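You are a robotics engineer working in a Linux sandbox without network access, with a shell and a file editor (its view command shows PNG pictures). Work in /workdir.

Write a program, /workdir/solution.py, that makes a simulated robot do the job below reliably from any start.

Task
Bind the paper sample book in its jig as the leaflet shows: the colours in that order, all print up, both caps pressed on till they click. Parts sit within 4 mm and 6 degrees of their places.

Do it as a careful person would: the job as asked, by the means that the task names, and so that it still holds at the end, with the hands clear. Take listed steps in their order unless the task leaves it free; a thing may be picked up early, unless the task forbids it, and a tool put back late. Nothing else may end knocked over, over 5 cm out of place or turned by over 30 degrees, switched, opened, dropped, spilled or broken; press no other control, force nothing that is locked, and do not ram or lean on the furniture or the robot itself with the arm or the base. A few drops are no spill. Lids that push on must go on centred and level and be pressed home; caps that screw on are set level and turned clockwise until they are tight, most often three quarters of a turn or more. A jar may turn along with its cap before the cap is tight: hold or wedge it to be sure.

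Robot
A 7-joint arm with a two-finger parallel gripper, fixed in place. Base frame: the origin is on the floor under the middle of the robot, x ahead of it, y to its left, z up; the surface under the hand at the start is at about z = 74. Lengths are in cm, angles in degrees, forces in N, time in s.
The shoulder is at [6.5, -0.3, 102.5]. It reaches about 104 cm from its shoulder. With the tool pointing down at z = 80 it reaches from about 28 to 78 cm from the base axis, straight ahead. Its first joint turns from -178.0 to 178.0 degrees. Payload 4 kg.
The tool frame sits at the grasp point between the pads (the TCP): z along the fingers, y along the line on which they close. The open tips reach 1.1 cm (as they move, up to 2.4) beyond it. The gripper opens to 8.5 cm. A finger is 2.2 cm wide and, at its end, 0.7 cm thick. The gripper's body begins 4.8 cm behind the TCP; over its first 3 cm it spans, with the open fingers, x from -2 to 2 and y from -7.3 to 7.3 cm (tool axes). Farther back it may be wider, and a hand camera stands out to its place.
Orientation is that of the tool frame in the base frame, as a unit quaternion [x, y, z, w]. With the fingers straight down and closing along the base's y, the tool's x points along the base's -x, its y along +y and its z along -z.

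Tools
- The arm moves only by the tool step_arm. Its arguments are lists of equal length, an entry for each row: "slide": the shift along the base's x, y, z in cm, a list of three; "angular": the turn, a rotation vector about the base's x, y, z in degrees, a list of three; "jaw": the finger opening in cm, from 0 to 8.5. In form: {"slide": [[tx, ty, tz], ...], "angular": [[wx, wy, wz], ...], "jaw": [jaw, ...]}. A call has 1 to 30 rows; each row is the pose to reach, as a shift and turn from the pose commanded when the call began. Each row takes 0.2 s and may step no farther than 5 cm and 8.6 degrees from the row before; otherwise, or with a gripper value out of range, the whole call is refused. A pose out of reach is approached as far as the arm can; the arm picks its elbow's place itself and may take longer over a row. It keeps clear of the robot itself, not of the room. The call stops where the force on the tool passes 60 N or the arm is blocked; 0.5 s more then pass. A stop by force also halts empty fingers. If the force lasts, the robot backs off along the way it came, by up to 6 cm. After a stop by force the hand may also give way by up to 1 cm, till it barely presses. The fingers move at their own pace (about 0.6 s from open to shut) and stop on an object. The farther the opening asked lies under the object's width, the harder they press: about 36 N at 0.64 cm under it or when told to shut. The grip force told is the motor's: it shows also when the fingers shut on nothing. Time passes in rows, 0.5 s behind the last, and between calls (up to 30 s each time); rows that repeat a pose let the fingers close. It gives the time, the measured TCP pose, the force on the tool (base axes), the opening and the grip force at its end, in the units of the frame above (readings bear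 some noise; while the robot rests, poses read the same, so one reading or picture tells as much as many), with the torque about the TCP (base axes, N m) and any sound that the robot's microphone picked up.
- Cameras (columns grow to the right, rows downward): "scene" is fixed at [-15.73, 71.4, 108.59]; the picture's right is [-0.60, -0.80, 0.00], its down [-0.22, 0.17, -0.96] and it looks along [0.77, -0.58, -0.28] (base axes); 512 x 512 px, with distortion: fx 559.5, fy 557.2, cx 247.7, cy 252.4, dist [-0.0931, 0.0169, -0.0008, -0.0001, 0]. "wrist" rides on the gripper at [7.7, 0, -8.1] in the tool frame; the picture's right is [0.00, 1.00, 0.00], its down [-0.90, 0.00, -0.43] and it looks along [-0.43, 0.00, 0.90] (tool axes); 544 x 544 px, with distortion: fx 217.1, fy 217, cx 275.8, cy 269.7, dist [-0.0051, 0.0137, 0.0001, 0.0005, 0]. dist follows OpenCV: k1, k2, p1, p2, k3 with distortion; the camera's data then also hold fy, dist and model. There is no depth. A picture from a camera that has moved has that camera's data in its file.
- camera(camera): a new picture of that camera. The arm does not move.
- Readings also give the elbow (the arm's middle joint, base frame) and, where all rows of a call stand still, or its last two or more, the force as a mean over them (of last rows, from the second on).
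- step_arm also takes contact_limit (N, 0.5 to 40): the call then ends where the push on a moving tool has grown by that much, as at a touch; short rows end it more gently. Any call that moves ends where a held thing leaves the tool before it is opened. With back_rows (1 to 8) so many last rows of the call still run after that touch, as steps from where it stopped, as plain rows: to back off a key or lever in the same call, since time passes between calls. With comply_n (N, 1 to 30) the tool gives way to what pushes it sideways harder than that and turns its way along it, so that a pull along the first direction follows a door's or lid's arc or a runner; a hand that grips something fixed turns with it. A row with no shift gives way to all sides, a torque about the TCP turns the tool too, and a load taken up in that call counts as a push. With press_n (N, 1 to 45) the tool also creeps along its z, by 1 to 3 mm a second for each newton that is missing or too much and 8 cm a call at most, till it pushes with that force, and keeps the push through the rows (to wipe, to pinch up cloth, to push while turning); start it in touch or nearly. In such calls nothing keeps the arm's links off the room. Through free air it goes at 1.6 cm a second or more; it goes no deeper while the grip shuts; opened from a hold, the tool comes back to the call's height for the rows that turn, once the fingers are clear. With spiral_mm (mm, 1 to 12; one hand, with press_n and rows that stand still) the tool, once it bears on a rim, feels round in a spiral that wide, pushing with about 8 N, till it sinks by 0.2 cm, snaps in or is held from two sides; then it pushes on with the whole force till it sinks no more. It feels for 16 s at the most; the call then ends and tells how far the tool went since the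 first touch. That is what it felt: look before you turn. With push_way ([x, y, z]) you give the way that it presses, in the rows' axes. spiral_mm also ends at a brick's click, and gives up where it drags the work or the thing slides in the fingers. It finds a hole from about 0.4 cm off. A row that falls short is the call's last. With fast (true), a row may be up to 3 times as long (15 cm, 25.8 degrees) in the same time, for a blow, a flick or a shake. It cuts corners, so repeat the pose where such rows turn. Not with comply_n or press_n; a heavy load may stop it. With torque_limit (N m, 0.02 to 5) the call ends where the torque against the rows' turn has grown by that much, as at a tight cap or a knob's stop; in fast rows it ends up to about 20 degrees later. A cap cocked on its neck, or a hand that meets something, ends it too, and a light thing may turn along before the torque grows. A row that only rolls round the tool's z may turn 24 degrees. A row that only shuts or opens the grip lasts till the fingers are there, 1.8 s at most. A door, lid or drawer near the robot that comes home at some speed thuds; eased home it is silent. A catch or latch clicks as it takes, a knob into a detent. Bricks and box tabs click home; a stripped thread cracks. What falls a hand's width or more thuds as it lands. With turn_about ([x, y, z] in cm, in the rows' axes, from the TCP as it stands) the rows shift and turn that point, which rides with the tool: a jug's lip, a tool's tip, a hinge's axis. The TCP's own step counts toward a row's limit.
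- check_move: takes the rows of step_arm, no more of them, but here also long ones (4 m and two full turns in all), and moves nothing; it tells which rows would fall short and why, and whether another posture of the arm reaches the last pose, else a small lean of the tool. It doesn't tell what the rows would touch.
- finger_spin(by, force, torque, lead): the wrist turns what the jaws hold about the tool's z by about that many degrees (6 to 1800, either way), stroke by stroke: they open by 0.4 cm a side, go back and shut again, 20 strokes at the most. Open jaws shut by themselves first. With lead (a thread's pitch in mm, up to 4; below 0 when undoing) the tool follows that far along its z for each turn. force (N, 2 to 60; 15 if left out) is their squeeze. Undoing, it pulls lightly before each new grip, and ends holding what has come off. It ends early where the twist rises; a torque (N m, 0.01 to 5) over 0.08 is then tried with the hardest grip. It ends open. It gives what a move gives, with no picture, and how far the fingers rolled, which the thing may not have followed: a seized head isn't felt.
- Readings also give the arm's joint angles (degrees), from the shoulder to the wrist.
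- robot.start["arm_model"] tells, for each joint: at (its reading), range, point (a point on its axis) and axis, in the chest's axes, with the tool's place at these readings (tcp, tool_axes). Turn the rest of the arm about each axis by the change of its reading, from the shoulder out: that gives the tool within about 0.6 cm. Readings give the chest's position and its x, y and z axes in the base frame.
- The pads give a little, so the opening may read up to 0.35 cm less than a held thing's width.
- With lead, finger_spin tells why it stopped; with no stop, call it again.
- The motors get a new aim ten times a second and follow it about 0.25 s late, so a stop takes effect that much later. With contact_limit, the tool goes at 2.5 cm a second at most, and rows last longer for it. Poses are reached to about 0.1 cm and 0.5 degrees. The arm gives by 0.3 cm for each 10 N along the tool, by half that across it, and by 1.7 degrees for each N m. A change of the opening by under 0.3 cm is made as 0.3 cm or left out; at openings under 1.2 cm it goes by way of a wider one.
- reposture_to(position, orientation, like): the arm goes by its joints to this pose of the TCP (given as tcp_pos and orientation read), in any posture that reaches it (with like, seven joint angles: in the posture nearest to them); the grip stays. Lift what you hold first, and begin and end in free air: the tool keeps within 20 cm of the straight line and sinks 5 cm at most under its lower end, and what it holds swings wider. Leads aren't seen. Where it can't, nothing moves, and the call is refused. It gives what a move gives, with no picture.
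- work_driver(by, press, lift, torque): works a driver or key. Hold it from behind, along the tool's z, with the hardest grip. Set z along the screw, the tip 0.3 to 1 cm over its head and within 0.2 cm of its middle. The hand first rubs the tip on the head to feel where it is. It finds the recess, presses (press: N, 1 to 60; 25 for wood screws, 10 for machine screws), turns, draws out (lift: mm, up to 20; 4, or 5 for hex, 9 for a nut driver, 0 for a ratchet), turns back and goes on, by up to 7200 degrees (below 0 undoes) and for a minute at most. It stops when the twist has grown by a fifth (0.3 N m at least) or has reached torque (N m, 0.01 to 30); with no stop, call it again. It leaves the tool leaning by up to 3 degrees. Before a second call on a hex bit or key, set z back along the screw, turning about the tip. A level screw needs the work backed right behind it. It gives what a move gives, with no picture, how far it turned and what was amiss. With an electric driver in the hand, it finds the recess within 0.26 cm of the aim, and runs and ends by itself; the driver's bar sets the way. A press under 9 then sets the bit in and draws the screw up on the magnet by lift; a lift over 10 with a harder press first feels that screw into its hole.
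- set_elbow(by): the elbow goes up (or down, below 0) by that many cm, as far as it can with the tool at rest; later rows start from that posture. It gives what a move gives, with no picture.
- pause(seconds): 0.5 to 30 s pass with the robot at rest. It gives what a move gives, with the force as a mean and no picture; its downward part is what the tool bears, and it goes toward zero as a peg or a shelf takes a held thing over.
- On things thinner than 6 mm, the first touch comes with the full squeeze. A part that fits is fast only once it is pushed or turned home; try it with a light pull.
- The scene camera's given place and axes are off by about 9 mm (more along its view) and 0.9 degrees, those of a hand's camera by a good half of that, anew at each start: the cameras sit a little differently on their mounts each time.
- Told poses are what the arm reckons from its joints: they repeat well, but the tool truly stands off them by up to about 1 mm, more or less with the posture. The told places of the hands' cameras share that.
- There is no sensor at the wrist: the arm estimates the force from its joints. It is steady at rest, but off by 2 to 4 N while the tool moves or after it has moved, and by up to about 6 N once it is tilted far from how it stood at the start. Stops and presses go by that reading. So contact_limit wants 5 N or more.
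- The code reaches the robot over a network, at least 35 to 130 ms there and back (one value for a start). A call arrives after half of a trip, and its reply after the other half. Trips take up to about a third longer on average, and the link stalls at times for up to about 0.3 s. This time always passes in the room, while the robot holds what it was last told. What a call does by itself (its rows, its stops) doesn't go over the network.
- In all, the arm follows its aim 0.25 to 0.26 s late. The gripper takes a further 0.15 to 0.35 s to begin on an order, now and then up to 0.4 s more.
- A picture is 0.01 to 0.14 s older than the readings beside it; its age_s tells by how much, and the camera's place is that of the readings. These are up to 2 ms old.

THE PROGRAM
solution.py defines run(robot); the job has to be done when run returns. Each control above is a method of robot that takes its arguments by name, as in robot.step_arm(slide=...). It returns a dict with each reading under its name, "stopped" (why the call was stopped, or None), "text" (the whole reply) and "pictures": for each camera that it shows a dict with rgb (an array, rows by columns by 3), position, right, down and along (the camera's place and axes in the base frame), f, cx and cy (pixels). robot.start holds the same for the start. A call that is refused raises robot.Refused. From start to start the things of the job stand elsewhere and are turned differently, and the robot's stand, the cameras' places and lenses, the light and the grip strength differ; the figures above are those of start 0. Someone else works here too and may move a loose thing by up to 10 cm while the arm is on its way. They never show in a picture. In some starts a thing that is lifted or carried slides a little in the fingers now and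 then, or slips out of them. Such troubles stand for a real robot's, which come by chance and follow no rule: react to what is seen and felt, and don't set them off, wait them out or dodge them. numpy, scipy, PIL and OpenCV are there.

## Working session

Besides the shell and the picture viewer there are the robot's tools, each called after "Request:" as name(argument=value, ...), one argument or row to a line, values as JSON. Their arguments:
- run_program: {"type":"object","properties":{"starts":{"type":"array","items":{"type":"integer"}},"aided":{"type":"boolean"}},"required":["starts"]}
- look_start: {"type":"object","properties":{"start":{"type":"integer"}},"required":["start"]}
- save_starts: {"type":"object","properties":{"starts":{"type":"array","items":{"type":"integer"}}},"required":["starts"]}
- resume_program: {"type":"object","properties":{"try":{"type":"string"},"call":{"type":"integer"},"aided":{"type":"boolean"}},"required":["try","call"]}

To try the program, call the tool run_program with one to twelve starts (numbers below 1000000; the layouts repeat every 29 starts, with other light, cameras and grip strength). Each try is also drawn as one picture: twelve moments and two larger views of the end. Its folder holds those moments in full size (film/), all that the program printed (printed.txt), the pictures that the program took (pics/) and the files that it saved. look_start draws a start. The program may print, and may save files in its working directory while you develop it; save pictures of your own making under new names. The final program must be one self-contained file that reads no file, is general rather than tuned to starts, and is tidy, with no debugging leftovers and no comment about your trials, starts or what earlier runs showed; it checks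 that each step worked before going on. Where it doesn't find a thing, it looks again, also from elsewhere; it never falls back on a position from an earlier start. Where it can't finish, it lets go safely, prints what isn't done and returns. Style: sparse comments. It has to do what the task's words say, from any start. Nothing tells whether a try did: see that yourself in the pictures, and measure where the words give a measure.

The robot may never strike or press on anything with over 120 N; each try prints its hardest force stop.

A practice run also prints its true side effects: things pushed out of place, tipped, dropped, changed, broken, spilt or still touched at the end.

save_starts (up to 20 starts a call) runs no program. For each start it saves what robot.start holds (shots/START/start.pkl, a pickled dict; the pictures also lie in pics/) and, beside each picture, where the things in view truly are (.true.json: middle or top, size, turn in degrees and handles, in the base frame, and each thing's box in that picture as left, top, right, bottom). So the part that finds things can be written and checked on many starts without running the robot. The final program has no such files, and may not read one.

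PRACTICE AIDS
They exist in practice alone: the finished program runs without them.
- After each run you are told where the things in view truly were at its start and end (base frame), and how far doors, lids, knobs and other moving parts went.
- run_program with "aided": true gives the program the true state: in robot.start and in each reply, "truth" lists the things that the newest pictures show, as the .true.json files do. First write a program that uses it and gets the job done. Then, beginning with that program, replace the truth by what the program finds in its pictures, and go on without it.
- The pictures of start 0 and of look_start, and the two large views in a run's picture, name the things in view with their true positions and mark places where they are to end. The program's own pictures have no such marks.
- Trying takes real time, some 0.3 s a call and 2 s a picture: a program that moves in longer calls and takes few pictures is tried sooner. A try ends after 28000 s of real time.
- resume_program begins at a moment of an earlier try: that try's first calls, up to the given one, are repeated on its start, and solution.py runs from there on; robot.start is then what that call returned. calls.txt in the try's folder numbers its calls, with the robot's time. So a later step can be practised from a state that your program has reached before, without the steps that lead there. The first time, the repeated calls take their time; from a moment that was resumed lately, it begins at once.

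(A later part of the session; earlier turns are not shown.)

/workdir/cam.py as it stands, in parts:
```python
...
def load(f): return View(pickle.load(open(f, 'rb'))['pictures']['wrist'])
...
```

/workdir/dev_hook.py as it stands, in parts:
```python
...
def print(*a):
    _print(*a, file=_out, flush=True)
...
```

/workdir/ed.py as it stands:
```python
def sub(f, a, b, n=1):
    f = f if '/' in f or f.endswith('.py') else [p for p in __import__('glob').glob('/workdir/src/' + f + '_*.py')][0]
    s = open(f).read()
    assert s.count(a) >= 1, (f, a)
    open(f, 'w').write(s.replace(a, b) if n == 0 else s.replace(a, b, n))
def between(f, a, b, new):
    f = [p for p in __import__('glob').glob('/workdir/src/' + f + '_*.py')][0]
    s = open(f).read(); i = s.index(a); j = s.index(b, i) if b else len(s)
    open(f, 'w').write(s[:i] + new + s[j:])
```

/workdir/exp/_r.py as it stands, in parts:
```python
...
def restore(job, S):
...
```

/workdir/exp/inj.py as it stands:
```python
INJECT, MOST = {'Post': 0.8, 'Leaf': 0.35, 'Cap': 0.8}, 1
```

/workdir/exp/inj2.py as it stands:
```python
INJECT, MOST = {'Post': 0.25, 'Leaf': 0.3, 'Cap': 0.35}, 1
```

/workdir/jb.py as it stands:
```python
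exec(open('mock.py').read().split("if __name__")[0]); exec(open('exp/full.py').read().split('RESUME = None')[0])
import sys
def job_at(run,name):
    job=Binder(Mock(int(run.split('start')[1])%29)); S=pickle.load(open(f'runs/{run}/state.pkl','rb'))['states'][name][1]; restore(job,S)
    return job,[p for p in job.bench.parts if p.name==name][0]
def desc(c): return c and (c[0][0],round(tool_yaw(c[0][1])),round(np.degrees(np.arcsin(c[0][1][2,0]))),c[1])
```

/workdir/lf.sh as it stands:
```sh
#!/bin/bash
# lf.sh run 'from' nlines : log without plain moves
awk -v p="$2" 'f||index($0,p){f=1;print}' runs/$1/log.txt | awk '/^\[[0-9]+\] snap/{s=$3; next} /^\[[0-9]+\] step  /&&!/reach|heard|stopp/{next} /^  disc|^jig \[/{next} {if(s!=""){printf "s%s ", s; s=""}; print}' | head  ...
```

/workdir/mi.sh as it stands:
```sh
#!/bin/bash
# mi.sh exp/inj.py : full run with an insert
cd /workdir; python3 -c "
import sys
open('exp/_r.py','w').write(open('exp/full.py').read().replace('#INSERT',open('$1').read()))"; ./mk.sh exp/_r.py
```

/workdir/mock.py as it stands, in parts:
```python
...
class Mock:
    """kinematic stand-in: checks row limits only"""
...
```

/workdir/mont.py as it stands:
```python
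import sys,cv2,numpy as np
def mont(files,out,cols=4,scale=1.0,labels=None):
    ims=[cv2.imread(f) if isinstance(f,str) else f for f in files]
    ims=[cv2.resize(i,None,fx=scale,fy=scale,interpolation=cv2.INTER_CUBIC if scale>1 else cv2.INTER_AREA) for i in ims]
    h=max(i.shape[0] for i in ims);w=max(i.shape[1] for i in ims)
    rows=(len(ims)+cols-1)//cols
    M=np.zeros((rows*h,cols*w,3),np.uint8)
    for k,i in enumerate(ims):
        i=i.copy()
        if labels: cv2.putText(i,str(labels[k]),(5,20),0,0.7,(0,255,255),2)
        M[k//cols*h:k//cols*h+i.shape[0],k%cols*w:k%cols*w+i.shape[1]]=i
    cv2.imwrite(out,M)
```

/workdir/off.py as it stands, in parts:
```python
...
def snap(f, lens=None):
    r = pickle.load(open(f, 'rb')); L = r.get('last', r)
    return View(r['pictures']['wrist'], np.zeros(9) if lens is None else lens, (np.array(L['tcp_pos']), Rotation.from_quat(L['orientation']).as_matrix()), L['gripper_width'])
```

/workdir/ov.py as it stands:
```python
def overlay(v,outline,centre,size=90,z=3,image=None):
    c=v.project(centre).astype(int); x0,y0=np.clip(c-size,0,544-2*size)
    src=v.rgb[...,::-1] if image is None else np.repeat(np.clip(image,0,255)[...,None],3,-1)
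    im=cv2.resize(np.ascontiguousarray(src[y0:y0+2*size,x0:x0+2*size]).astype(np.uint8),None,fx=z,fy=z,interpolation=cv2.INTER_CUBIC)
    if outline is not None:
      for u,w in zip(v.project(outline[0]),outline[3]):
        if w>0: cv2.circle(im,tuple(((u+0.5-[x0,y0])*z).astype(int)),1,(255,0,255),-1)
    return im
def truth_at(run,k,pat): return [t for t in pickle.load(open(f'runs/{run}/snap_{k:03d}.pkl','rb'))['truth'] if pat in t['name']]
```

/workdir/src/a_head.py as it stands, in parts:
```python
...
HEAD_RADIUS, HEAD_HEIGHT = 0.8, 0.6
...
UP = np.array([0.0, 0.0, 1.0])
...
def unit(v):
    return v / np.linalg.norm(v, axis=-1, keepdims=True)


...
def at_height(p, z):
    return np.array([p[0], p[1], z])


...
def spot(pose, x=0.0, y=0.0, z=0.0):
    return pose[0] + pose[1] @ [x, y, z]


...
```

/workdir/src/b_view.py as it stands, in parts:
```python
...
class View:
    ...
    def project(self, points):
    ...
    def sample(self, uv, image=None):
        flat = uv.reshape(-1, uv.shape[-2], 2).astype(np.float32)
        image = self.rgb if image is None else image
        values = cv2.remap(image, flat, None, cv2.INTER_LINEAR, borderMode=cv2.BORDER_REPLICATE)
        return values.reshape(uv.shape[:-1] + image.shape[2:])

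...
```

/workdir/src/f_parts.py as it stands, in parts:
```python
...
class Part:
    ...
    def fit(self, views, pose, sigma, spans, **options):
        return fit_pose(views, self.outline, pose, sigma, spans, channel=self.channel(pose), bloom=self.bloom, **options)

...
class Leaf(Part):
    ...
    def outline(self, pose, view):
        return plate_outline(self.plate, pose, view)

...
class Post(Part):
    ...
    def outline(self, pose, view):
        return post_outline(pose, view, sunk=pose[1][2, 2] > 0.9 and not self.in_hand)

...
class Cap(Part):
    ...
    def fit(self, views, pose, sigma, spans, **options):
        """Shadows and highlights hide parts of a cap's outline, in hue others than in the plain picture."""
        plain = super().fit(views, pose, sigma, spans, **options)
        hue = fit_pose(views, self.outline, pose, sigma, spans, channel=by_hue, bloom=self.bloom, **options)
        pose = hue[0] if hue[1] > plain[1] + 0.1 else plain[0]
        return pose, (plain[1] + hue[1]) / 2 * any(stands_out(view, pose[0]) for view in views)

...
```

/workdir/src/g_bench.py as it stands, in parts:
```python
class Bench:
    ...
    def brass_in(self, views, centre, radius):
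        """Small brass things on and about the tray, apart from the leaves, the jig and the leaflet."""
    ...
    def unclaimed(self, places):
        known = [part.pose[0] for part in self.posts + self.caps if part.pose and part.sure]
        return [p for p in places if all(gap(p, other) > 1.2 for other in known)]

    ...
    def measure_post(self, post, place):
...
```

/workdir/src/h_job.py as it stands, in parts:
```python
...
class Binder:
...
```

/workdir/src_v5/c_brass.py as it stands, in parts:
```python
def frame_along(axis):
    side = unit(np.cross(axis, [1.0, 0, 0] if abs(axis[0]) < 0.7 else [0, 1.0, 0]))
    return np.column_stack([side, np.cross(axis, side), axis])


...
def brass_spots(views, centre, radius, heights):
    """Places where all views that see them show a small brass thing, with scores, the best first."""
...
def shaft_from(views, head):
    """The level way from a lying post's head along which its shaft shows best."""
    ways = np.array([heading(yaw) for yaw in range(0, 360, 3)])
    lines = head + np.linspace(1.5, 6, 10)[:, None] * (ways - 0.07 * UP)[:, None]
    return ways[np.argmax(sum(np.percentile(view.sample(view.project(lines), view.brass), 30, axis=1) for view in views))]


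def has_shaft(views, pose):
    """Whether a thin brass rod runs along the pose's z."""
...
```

View /workdir/m.png

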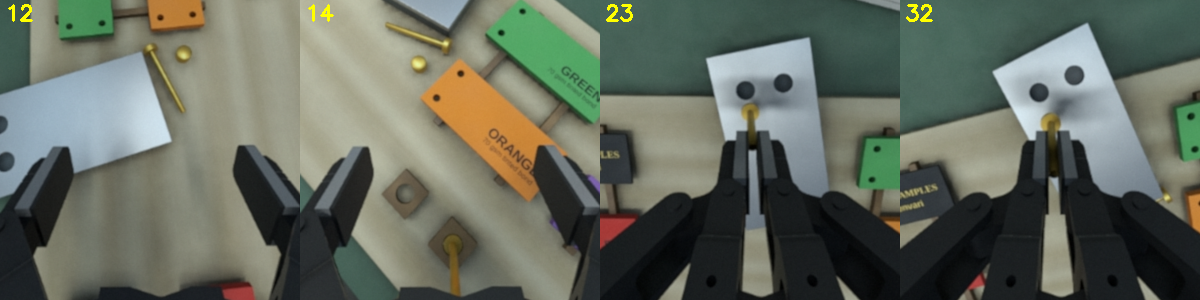

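```bash
cd /workdir && cat > t46.py <<'E'
exec(open('jb.py').read())
d='runs/032_start70'; A=pickle.load(open(d+'/state.pkl','rb')); job=Binder(Mock(12)); restore(job,A['states'][45][1]); b=job.bench; post=b.posts[0]
vs=[snap(f'{d}/snap_{n:03d}.pkl',job.arm.lens) for n in (12,13,14)]
for v in vs: v.blinds=b.blinds
place=at_height(post.hint[0],75.8); print(place)
for hs in ([74.7],[75.8],[77.5],[77.8],[74.7,75.8,77.5,77.8]): print(hs,[(round(float(s)),p.round(1)) for s,p in brass_spots(vs,place,9,hs)])
print(b.brass_in(vs,place,9))
b.views_of=lambda *a: vs
post.pose=None
print(b.measure_post(post,place))
E
python3 t46.py
```

```text
[66.61 21.37 75.8 ]
[74.7] [(57, array([63.4, 19.6, 74.7])), (49, array([66. , 22.6, 74.7])), (39, array([62.2, 23.4, 74.7]))]
[75.8] [(60, array([63.4, 19.6, 75.8])), (50, array([66.2, 21.6, 75.8])), (42, array([61.6, 23.6, 75.8])), (23, array([75. , 12.4, 75.8])), (19, array([70.2, 24. , 75.8])), (18, array([67.6, 19.2, 75.8]))]
[77.5] [(37, array([63.4, 19.6, 77.5])), (34, array([65.8, 21.4, 77.5])), (25, array([75.6, 25.4, 77.5])), (23, array([69.4, 23.8, 77.5]))]
[77.8] [(29, array([63.4, 19.6, 77.8])), (29, array([65.8, 21.4, 77.8])), (26, array([75.6, 25.2, 77.8])), (23, array([69.4, 23.6, 77.8]))]
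[74.7, 75.8, 77.5, 77.8] [(60, array([63.4, 19.6, 75.8])), (50, array([66.2, 21.6, 75.8])), (42, array([61.6, 23.6, 75.8])), (26, array([75.6, 25.2, 77.8])), (23, array([75. , 12.4, 75.8])), (23, array([69.4, 23.6, 77.8])), (18, array([67.6, 19.2, 75.8]))]
[array([63.41, 19.57, 75.76]), array([66.21, 21.57, 75.76]), array([61.61, 23.57, 75.76]), array([69.41, 23.57, 77.77])]
post shares [0.   0.4  0.44 0.42 0.46 0.44] [61.13 23.78 75.55] [ 0.91 -0.4   0.09]
None
```

```bash
cd /workdir && cat >> t46.py <<'E'
exec(open('ov.py').read())
from mont import mont
head=np.array([66.21, 21.57, 75.76])
for z in b.tray_z + np.array([-0.4, HEAD_RADIUS, 1.5]):
    axis = unit(shaft_from(vs, at_height(head, z)) - 0.07 * UP)
    pose = at_height(head, z) - 0.3 * axis, frame_along(axis)
    for _ in range(2): pose, share = post.fit(vs, pose, (0.5, 0.5, 0.5, 8, 8, 1e-2), (8, 5, 3, 2, 1.5))
    print(z,axis,pose[0],pose[1][:,2],share,has_shaft(vs,pose),b.unclaimed([pose[0]]))
mont([overlay(v,post.outline(pose,v),spot(pose,z=3),50,3) for v in vs]+[overlay(v,None,spot(pose,z=3),50,3,v.brass*1.5) for v in vs],'m.png',6,0.66,list(range(6)))
E
python3 t46.py | tail -3
```

```text
74.76147343780104 [ 0.54 -0.84 -0.07] [65.78 21.38 76.32] [ 0.7  -0.72 -0.01] 0.2836246999298654 False [array([65.78, 21.38, 76.32])]
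75.96147343780105 [ 0.54 -0.84 -0.07] [65.77 21.26 76.24] [ 0.71 -0.7  -0.01] 0.3051239773930316 False [array([65.77, 21.26, 76.24])]
76.66147343780105 [ 0.54 -0.84 -0.07] [65.76 21.27 76.3 ] [ 0.71 -0.7  -0.02] 0.312903278186673 False [array([65.76, 21.27, 76.3 ])]
```

View /workdir/m.png

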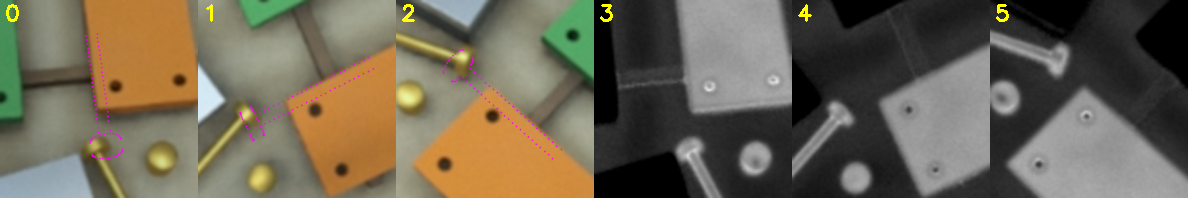

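```bash
cd /workdir && python3 - <<'E'
from ed import *
sub('c','''    return ways[np.argmax(sum(np.percentile(view.sample(view.project(lines), view.brass), 30, axis=1) for view in views))]
''','''    score = 0
    for view in views:
        left, middle, right = (view.sample(view.project(lines + aside * np.cross(UP, ways)[:, None]), view.brass) for aside in (-1, 0, 1))
        score += np.percentile(middle - (left + right) / 2, 30, axis=1)
    return ways[np.argmax(score)]
''')
E
python3 t46.py | tail -5; ./mi.sh exp/inj2.py
```

```text
       [ 0.  , -0.91,  0.4 ],
       [-1.  , -0.03, -0.07]]))
74.76147343780104 [-0.91  0.41 -0.07] [66.64 21.36 76.09] [-0.91  0.4  -0.08] 0.7553109522013701 True [array([66.64, 21.36, 76.09])]
75.96147343780105 [-0.91  0.41 -0.07] [66.64 21.36 76.09] [-0.91  0.4  -0.08] 0.7476498267447301 True [array([66.64, 21.36, 76.09])]
76.66147343780105 [-0.93  0.36 -0.07] [66.64 21.36 76.09] [-0.91  0.4  -0.08] 0.7558139534883721 True [array([66.64, 21.36, 76.09])]
```

Request:
run_program(
  starts=[64,70,72,75,78,81],
  aided=true,
)

```text
start 64: the program ran to its end; ended at 4231 s after 2747 calls; force stops 0; side effects: post cap on the floor; picture: runs/034_start64/film.png
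truly, at the start (base frame, cm): binding jig middle [59.8, 30.1, 76.3], turned 11.0 degrees; grey punched board middle [41.1, 36.1, 76.0], turned -45.0 degrees; purple sample pad middle [85.3, 5.4, 76.2], turned -45.0 degrees; blue sample pad middle [43.2, 60.9, 76.2], turned -45.0 degrees; green sample pad middle [80.7, 23.4, 76.2], turned -45.0 degrees; yellow sample pad middle [29.8, 47.4, 76.2], turned -45.0 degrees; orange sample pad middle [74.0, 16.7, 76.2], turned -45.0 degrees; red sample pad middle [47.8, 42.9, 76.2], turned -45.0 degrees; pink sample pad middle [92.0, 12.1, 76.2], turned -45.0 degrees; white sample pad middle [36.5, 54.2, 76.2], turned -45.0 degrees; black title board middle [54.5, 49.6, 76.0], turned -45.0 degrees; brass binding post middle [65.8, 10.7, 79.0], turned -45.0 degrees; brass binding post middle [70.1, 6.4, 79.0], turned -45.0 degrees; brass post cap middle [84.7, -11.0, 74.8], turned 43.0 degrees; brass post cap middle [74.7, -9.9, 74.6], turned -45.0 degrees
truly, at the end (base frame, cm): binding jig middle [59.8, 30.1, 76.3], turned 11.0 degrees; grey punched board middle [59.8, 30.1, 77.5], turned 11.0 degrees; purple sample pad middle [59.8, 30.1, 78.0], turned 11.0 degrees; blue sample pad middle [59.9, 30.1, 78.7], turned 11.0 degrees; green sample pad middle [59.8, 30.1, 79.4], turned 11.0 degrees; yellow sample pad middle [59.8, 30.2, 80.1], turned 12.0 degrees; orange sample pad middle [59.9, 30.1, 80.8], turned 11.0 degrees; red sample pad middle [59.9, 30.1, 81.5], turned 11.0 degrees; pink sample pad middle [59.8, 30.3, 82.2], turned 13.0 degrees; white sample pad middle [59.9, 30.1, 82.9], turned 11.0 degrees; black title board middle [59.9, 30.1, 83.4], turned 11.0 degrees; brass post cap middle [54.8, 27.4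, 84.3], turned 83.0 degrees; sample book leaflet middle [80.4, 54.6, 87.3], turned -42.0 degrees; sample book board middle [60.9, 29.8, 74.9], turned -45.0 degrees
truly, parts that move: brown mailer right inner wall turns from 90 (shut) to 0 (open) degrees: -0 at the start, -0 to -0 on the way, -0 at the end
second post: it slipped out of the fingers
grey: it slipped out of the fingers
purple: it slipped out of the fingers
orange: it slipped out of the fingers
pink: it slipped out of the fingers
white: it slipped out of the fingers
first cap: it slipped out of the fingers
second cap: the second cap is not to be found
second cap: the second cap is not to be found
second cap: the second cap is not to be found
second cap: the second cap is not to be found
second cap: the second cap is not to be found
second cap: the second cap is not to be found
second cap: the second cap is not to be found
second cap: the second cap is not to be found
second cap: the second cap is not to be found
second cap: the second cap is not to be found
FAILED the second cap is not to be found

start 70: the program ran to its end; ended at 3140 s after 2085 calls; force stops 0; side effects: post cap on the floor; picture: runs/034_start70/film.png
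truly, at the start (base frame, cm): binding jig middle [67.8, 32.7, 76.2], turned -123.0 degrees; grey punched board middle [37.5, 32.6, 76.0], turned -45.0 degrees; purple sample pad middle [81.7, 1.8, 76.2], turned -45.0 degrees; blue sample pad middle [39.7, 57.3, 76.2], turned -45.0 degrees; green sample pad middle [77.1, 19.9, 76.2], turned -45.0 degrees; yellow sample pad middle [26.2, 43.9, 76.2], turned -45.0 degrees; orange sample pad middle [70.4, 13.2, 76.2], turned -45.0 degrees; red sample pad middle [44.3, 39.3, 76.2], turned -45.0 degrees; pink sample pad middle [88.5, 8.6, 76.2], turned -45.0 degrees; white sample pad middle [33.0, 50.6, 76.2], turned -45.0 degrees; black title board middle [51.0, 46.0, 76.0], turned -45.0 degrees; brass binding post middle [62.3, 7.1, 79.0], turned -45.0 degrees; brass binding post middle [66.5, 2.9, 79.0], turned -45.0 degrees; brass post cap middle [63.5, 19.7, 75.8], turned -54.0 degrees; brass post cap middle [62.5, -1.4, 75.8], turned 67.0 degrees
truly, at the end (base frame, cm): binding jig middle [67.8, 32.7, 76.2], turned -123.0 degrees; grey punched board middle [67.9, 32.7, 77.4], turned -123.0 degrees; purple sample pad middle [67.9, 32.7, 77.9], turned -123.0 degrees; blue sample pad middle [67.9, 32.8, 78.6], turned -123.0 degrees; green sample pad middle [67.9, 32.8, 79.3], turned -123.0 degrees; yellow sample pad middle [67.9, 32.8, 80.0], turned -123.0 degrees; orange sample pad middle [67.9, 32.8, 80.7], turned -123.0 degrees; red sample pad middle [67.9, 32.8, 81.4], turned -124.0 degrees; pink sample pad middle [67.9, 32.9, 82.1], turned -124.0 degrees; white sample pad middle [68.0, 32.8, 82.8], turned -124.0 degrees; black title board middle [68.0, 32.8, 83.3], turned -124.0 degrees; brass post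 cap middle [69.6, 38.4, 84.1], turned -27.0 degrees; sample book board middle [57.3, 26.2, 74.9], turned -45.0 degrees
purple: it slipped out of the fingers
orange: it slipped out of the fingers
red: it slipped out of the fingers
first cap: it slipped out of the fingers
second cap: the second cap is not to be found
second cap: the second cap is not to be found
second cap: the second cap is not to be found
second cap: the second cap is not to be found
second cap: the second cap is not to be found
second cap: the second cap is not to be found
second cap: the second cap is not to be found
second cap: the second cap is not to be found
second cap: the second cap is not to be found
second cap: the second cap is not to be found
FAILED the second cap is not to be found

start 72: the program ran to its end; ended at 1217 s after 832 calls; force stops 0; side effects: none; picture: runs/034_start72/film.png
truly, at the start (base frame, cm): binding jig middle [67.1, 34.3, 76.3], turned 86.0 degrees; grey punched board middle [37.5, 32.6, 76.0], turned -45.0 degrees; purple sample pad middle [81.7, 1.8, 76.2], turned -45.0 degrees; blue sample pad middle [39.7, 57.3, 76.2], turned -45.0 degrees; green sample pad middle [77.1, 19.9, 76.2], turned -45.0 degrees; yellow sample pad middle [26.2, 43.9, 76.2], turned -45.0 degrees; orange sample pad middle [70.4, 13.2, 76.2], turned -45.0 degrees; red sample pad middle [44.3, 39.3, 76.2], turned -45.0 degrees; pink sample pad middle [88.5, 8.6, 76.2], turned -45.0 degrees; white sample pad middle [33.0, 50.6, 76.2], turned -45.0 degrees; black title board middle [51.0, 46.0, 76.0], turned -45.0 degrees; brass binding post middle [62.3, 7.1, 79.0], turned -45.0 degrees; brass binding post middle [66.5, 2.9, 79.0], turned -45.0 degrees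; brass post cap middle [92.7, 12.4, 75.8], turned 40.0 degrees; brass post cap middle [66.4, 9.1, 75.8], turned -50.0 degrees; sample book board middle [57.3, 26.2, 74.9], turned -45.0 degrees
truly, at the end (base frame, cm): binding jig middle [67.1, 34.3, 76.3], turned 86.0 degrees; grey punched board middle [67.2, 34.4, 77.5], turned 86.0 degrees; purple sample pad middle [67.2, 34.3, 78.0], turned 87.0 degrees; blue sample pad middle [67.1, 34.3, 78.7], turned 87.0 degrees; green sample pad middle [67.0, 34.4, 79.4], turned 88.0 degrees; yellow sample pad middle [67.2, 34.4, 80.1], turned 86.0 degrees; orange sample pad middle [67.2, 34.4, 80.8], turned 86.0 degrees; red sample pad middle [67.2, 34.4, 81.5], turned 86.0 degrees; pink sample pad middle [67.2, 34.4, 82.2], turned 86.0 degrees; white sample pad middle [67.3, 34.4, 82.9], turned 86.0 degrees; black title board middle [67.2, 34.4, 83.4], turned 87.0 degrees; brass post cap middle [68.5, 28.7, 84.3], turned 56.0 degrees; brass post cap middle [65.1, 28.9, 84.3], turned -49.0 degrees; sample book board middle [57.3, 26.2, 74.9], turned -45.0 degrees; sample book leaflet middle [77.0, 56.5, 87.3], turned -45.0 degrees
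purple: it slipped out of the fingers
blue: it slipped out of the fingers
green: it slipped out of the fingers
yellow: it slipped out of the fingers
orange: it slipped out of the fingers
pink: it slipped out of the fingers
second cap: it slipped out of the fingers
finished

start 75: the program ran to its end; ended at 1821 s after 1148 calls; force stops 0; side effects: none; picture: runs/034_start75/film.png
truly, at the start (base frame, cm): binding jig middle [62.5, 9.6, 76.3], turned 42.0 degrees; grey punched board middle [44.6, 25.5, 76.0], turned -45.0 degrees; purple sample pad middle [88.8, -5.2, 76.2], turned -45.0 degrees; blue sample pad middle [46.7, 50.3, 76.2], turned -45.0 degrees; green sample pad middle [84.2, 12.8, 76.2], turned -45.0 degrees; yellow sample pad middle [33.3, 36.8, 76.2], turned -45.0 degrees; orange sample pad middle [77.5, 6.1, 76.2], turned -45.0 degrees; red sample pad middle [51.3, 32.2, 76.2], turned -45.0 degrees; pink sample pad middle [95.5, 1.5, 76.2], turned -45.0 degrees; white sample pad middle [40.0, 43.6, 76.2], turned -45.0 degrees; black title board middle [58.1, 39.0, 76.0], turned -45.0 degrees; brass binding post middle [69.4, 0.1, 79.0], turned -45.0 degrees; brass binding post middle [73.6, -4.2, 79.0], turned -45.0 degrees; brass post cap middle [69.5, 5.6, 75.8], turned -76.0 degrees; sample book board middle [64.4, 19.2, 74.9], turned -45.0 degrees
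truly, at the end (base frame, cm): binding jig middle [62.5, 9.6, 76.3], turned 42.0 degrees; grey punched board middle [62.7, 9.6, 77.5], turned 41.0 degrees; purple sample pad middle [62.7, 9.5, 78.0], turned 41.0 degrees; blue sample pad middle [62.6, 9.6, 78.7], turned 42.0 degrees; green sample pad middle [62.6, 9.7, 79.4], turned 42.0 degrees; yellow sample pad middle [62.6, 9.6, 80.1], turned 42.0 degrees; orange sample pad middle [62.6, 9.7, 80.8], turned 42.0 degrees; red sample pad middle [62.6, 9.6, 81.5], turned 42.0 degrees; pink sample pad middle [62.7, 9.6, 82.2], turned 42.0 degrees; white sample pad middle [62.7, 9.6, 82.9], turned 42.0 degrees; black title board middle [62.7, 9.7, 83.4], turned 42.0 degrees; brass post cap middle [59.6, 4.7, 84.3], turned -15.0 degrees; brass post cap middle [57.3, 7.2, 84.3], turned -58.0 degrees; sample book board middle [64.4, 19.2, 74.9], turned -45.0 degrees
truly, parts that move: brown mailer right inner wall turns from 90 (shut) to 0 (open) degrees: -0 at the start, -0 to -0 on the way, -0 at the end
first post: it slipped out of the fingers
first post: something is in the way of the fingers at the first post
first post: something is in the way of the fingers at the first post
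first post: something is in the way of the fingers at the first post
second post: it slipped out of the fingers
purple: it slipped out of the fingers
blue: it slipped out of the fingers
yellow: it slipped out of the fingers
orange: it slipped out of the fingers
orange: the orange is not where it was
pink: it slipped out of the fingers
white: it slipped out of the fingers
finished

start 78: the program ran to its end; ended at 1164 s after 760 calls; force stops 0; side effects: none; picture: runs/034_start78/film.png
truly, at the start (base frame, cm): binding jig middle [46.4, 27.0, 76.3], turned 63.0 degrees; grey punched board middle [30.5, 32.6, 76.0], turned -45.0 degrees; purple sample pad middle [74.7, 1.8, 76.2], turned -45.0 degrees; blue sample pad middle [32.6, 57.3, 76.2], turned -45.0 degrees; green sample pad middle [70.1, 19.9, 76.2], turned -45.0 degrees; yellow sample pad middle [19.2, 43.9, 76.2], turned -45.0 degrees; orange sample pad middle [63.4, 13.2, 76.2], turned -45.0 degrees; red sample pad middle [37.2, 39.3, 76.2], turned -45.0 degrees; pink sample pad middle [81.4, 8.6, 76.2], turned -45.0 degrees; white sample pad middle [25.9, 50.6, 76.2], turned -45.0 degrees; black title board middle [43.9, 46.0, 76.0], turned -45.0 degrees; brass binding post middle [55.2, 7.1, 79.0], turned -45.0 degrees; brass binding post middle [59.5, 2.9, 79.0], turned -45.0 degrees; brass post cap middle [58.1, -3.9, 75.8], turned -137.0 degrees; brass post cap middle [51.8, 4.8, 75.8], turned 109.0 degrees; sample book board middle [50.3, 26.2, 74.9], turned -45.0 degrees
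truly, at the end (base frame, cm): binding jig middle [46.4, 27.0, 76.3], turned 63.0 degrees; grey punched board middle [46.4, 27.1, 77.5], turned 63.0 degrees; purple sample pad middle [46.3, 27.1, 78.0], turned 63.0 degrees; blue sample pad middle [46.3, 27.1, 78.7], turned 63.0 degrees; green sample pad middle [46.4, 27.1, 79.4], turned 63.0 degrees; yellow sample pad middle [46.3, 27.1, 80.1], turned 63.0 degrees; orange sample pad middle [46.3, 27.2, 80.8], turned 64.0 degrees; red sample pad middle [46.5, 27.1, 81.5], turned 62.0 degrees; pink sample pad middle [46.4, 27.1, 82.2], turned 62.0 degrees; white sample pad middle [46.4, 27.1, 82.9], turned 62.0 degrees; black title board middle [46.4, 27.1, 83.4], turned 63.0 degrees; brass post cap middle [45.4, 21.4, 84.3], turned -103.0 degrees; brass post cap middle [42.4, 22.9, 84.3], turned 122.0 degrees; sample book board middle [50.3, 26.2, 74.9], turned -45.0 degrees
truly, parts that move: brown mailer right inner wall turns from 90 (shut) to 0 (open) degrees: -0 at the start, -0 to -0 on the way, -0 at the end
blue: it slipped out of the fingers
green: it slipped out of the fingers
yellow: it slipped out of the fingers
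orange: it slipped out of the fingers
red: it slipped out of the fingers
pink: it slipped out of the fingers
finished

start 81: the program ran to its end; ended at 775 s after 574 calls; force stops 0; side effects: none; picture: runs/034_start81/film.png
truly, at the start (base frame, cm): binding jig middle [50.6, 15.4, 76.3], turned -130.0 degrees; grey punched board middle [30.5, 25.5, 76.0], turned -45.0 degrees; purple sample pad middle [74.7, -5.2, 76.2], turned -45.0 degrees; blue sample pad middle [32.6, 50.3, 76.2], turned -45.0 degrees; green sample pad middle [70.1, 12.8, 76.2], turned -45.0 degrees; yellow sample pad middle [19.2, 36.8, 76.2], turned -45.0 degrees; orange sample pad middle [63.4, 6.1, 76.2], turned -45.0 degrees; red sample pad middle [37.2, 32.2, 76.2], turned -45.0 degrees; pink sample pad middle [81.4, 1.5, 76.2], turned -45.0 degrees; white sample pad middle [25.9, 43.6, 76.2], turned -45.0 degrees; black title board middle [43.9, 39.0, 76.0], turned -45.0 degrees; brass binding post middle [55.2, 0.1, 79.0], turned -45.0 degrees; brass binding post middle [59.5, -4.2, 79.0], turned -45.0 degrees; brass post cap middle [55.1, -4.0, 75.8], turned -45.0 degrees; brass post cap middle [65.7, -17.6, 75.8], turned -130.0 degrees; sample book board middle [50.3, 19.2, 74.9], turned -45.0 degrees
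truly, at the end (base frame, cm): binding jig middle [50.6, 15.4, 76.3], turned -130.0 degrees; grey punched board middle [50.6, 15.4, 77.5], turned -131.0 degrees; purple sample pad middle [50.6, 15.5, 78.0], turned -131.0 degrees; blue sample pad middle [50.6, 15.4, 78.7], turned -130.0 degrees; green sample pad middle [50.7, 15.4, 79.4], turned -130.0 degrees; yellow sample pad middle [50.7, 15.4, 80.1], turned -130.0 degrees; orange sample pad middle [50.7, 15.4, 80.8], turned -130.0 degrees; red sample pad middle [50.7, 15.4, 81.5], turned -130.0 degrees; pink sample pad middle [50.7, 15.5, 82.2], turned -130.0 degrees; white sample pad middle [50.7, 15.5, 82.9], turned -130.0 degrees; black title board middle [50.7, 15.5, 83.4], turned -130.0 degrees; brass post cap middle [55.5, 18.6, 84.3], turned -49.0 degrees; brass post cap middle [52.9, 20.8, 84.3], turned -91.0 degrees; sample book board middle [50.3, 19.2, 74.9], turned -45.0 degrees
truly, parts that move: brown mailer right inner wall turns from 90 (shut) to 0 (open) degrees: -0 at the start, -0 to -0 on the way, -0 at the end
yellow: it slipped out of the fingers
finished
```

```bash
cd /workdir && grep -c INJECT solution.py; for r in 034_start64 034_start70; do ./lf.sh $r "=== begin first cap" 30 170 | grep -E "INJ|confirm" | head -3; done; ./lf.sh 034_start75 "=== begin first post" 70 140 | grep -vE "^socket|jig share|confirm|searched" | head -28; awk '{ if (length($0)>130) n++; if (length($0)>120) m++ } END {print n, m, NR}' src/*.py; python3 -c "import black" 2>&1 | tail -1; python3 -c "import pyflakes" 2>&1 | tail -1
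```

```text
4
s181 confirm first cap [74.87 -9.84 74.59] [ 0.07  0.01 -0.  ] [ 0.31 -0.53 -0.  ] 0.76
s182 confirm first cap [74.86 -9.84 74.59] [-0.02  0.01 -0.  ] [ 0.09 -0.32 -0.  ] 0.69
[731]  1062.4 [53.57, 27.47, 88.91] yaw 6.1 tilt -10.4 F [0.0, 0.3, -0.4] w 0.0 31.9 q-31,83 INJECTED: the held thing left the tool ['heard: thud, thud, thud, thud']
s165 confirm first cap [62.35 -1.48 75.79] [-0.09 -0.03  0.  ] [-0.31  0.32  0.  ] 0.9
s166 confirm first cap [62.45 -1.46 75.78] [ 0.09  0.02 -0.  ] [ 0.13  0.16 -0.  ] 0.9
[662]  920.6 [62.09, -1.42, 89.7] yaw -1.5 tilt 11.5 F [0.5, 0.8, 2.5] w 0.0 21.2 q28,49 INJECTED: the held thing left the tool ['heard: thud, thud, thud, thud']
=== begin first post 67
s31 post shares [0.   0.97] [73.75 -4.3  75.15] [0.   0.01 1.  ]
[85] {cl: 8} 150.6 [73.71, -4.27, 82.29] yaw -3.6 tilt -0.1 F [0.2, 0.0, 1.1] w 2.55 0.0 q-17,76  
first post: it slipped out of the fingers
=== begin first post 100
s39 post shares [0.   0.47 0.81 0.81 0.82 0.82 0.82] [73.82 -4.3  76.32] [ 0.21  0.97 -0.1 ]
[118] {cl: 8} 200.6 [74.59, -0.98, 78.14] yaw 77.6 tilt 29.9 F [-1.5, 0.3, -0.6] w 2.6 0.1 q-27,67  
[125] {cl: 6} 217.5 [60.82, 22.81, 77.98] yaw -94.7 tilt 32.4 F [-0.3, 1.1, 1.3] w 0.6 37.1 q-27,90 STOP 9 
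s44 post shares [0.   0.9  0.9  0.91 0.9  0.9 ] [61.18 26.01 76.03] [-0.09 -0.99 -0.06]
[145] {cl: 8} 243.5 [60.83, 21.77, 78.08] yaw 84.9 tilt 61.5 F [-1.2, -0.3, 2.1] w 2.6 0.0 q-29,37 STOP 9 
first post: something is in the way of the fingers at the first post
s47 [152] repo  264.2 [51.0, 16.63, 108.01] yaw 20.3 tilt 0.0 F [-2.2, 0.2, 0.2] w 8.51 0.0 q0,86  
=== begin first post 157
s52 post shares [0.   0.9  0.9  0.89 0.89 0.89] [61.22 26.   76.  ] [-0.09 -0.99 -0.05]
[176] {cl: 8} 297.5 [60.74, 20.63, 78.14] yaw 84.8 tilt 61.7 F [0.1, 1.5, -0.3] w 2.6 0.0 q-53,48 STOP 9 
first post: something is in the way of the fingers at the first post
s55 [183] repo  321.6 [51.04, 16.56, 108.03] yaw 20.0 tilt 0.2 F [-1.5, -0.5, -1.2] w 8.51 0.1 q0,85  
=== begin first post 188
s60 post shares [0.   0.9  0.91 0.9  0.9  0.89] [61.19 26.02 76.01] [-0.09 -0.99 -0.06]
[207] {cl: 8} 354.8 [60.67, 19.66, 78.02] yaw 84.9 tilt 61.3 F [-2.8, 1.4, -1.2] w 1.79 0.0 q-52,49 STOP 9 
first post: something is in the way of the fingers at the first post
s63 [214] repo  375.8 [51.11, 16.55, 108.0] yaw 20.0 tilt 0.1 F [-1.4, 2.5, -0.6] w 8.49 0.1 q0,86  
=== begin first post 219
s68 post shares [0.   0.9  0.89 0.89 0.89 0.89] [61.22 26.   75.98] [-0.09 -0.99 -0.05]
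[238] {cl: 8} 408.9 [60.5, 18.8, 77.51] yaw 85.2 tilt 55.1 F [0.1, -0.8, -1.7] w 2.65 0.2 q-49,46  
s71 held first post [2.87 0.14 6.83] [-0.05  0.14  0.03] [ 0.36 -0.41 -0.29] 0.93
[246] {cl: 6} 422.4 [58.83, 5.12, 84.57] yaw 65.1 tilt -39.0 F [-1.3, -0.8, 0.3] w 0.6 37.3 q9,90 STOP 8 
felt [-0.12  0.    0.14]
32 68 2040
ModuleNotFoundError: No module named 'black'
ModuleNotFoundError: No module named 'pyflakes'
```

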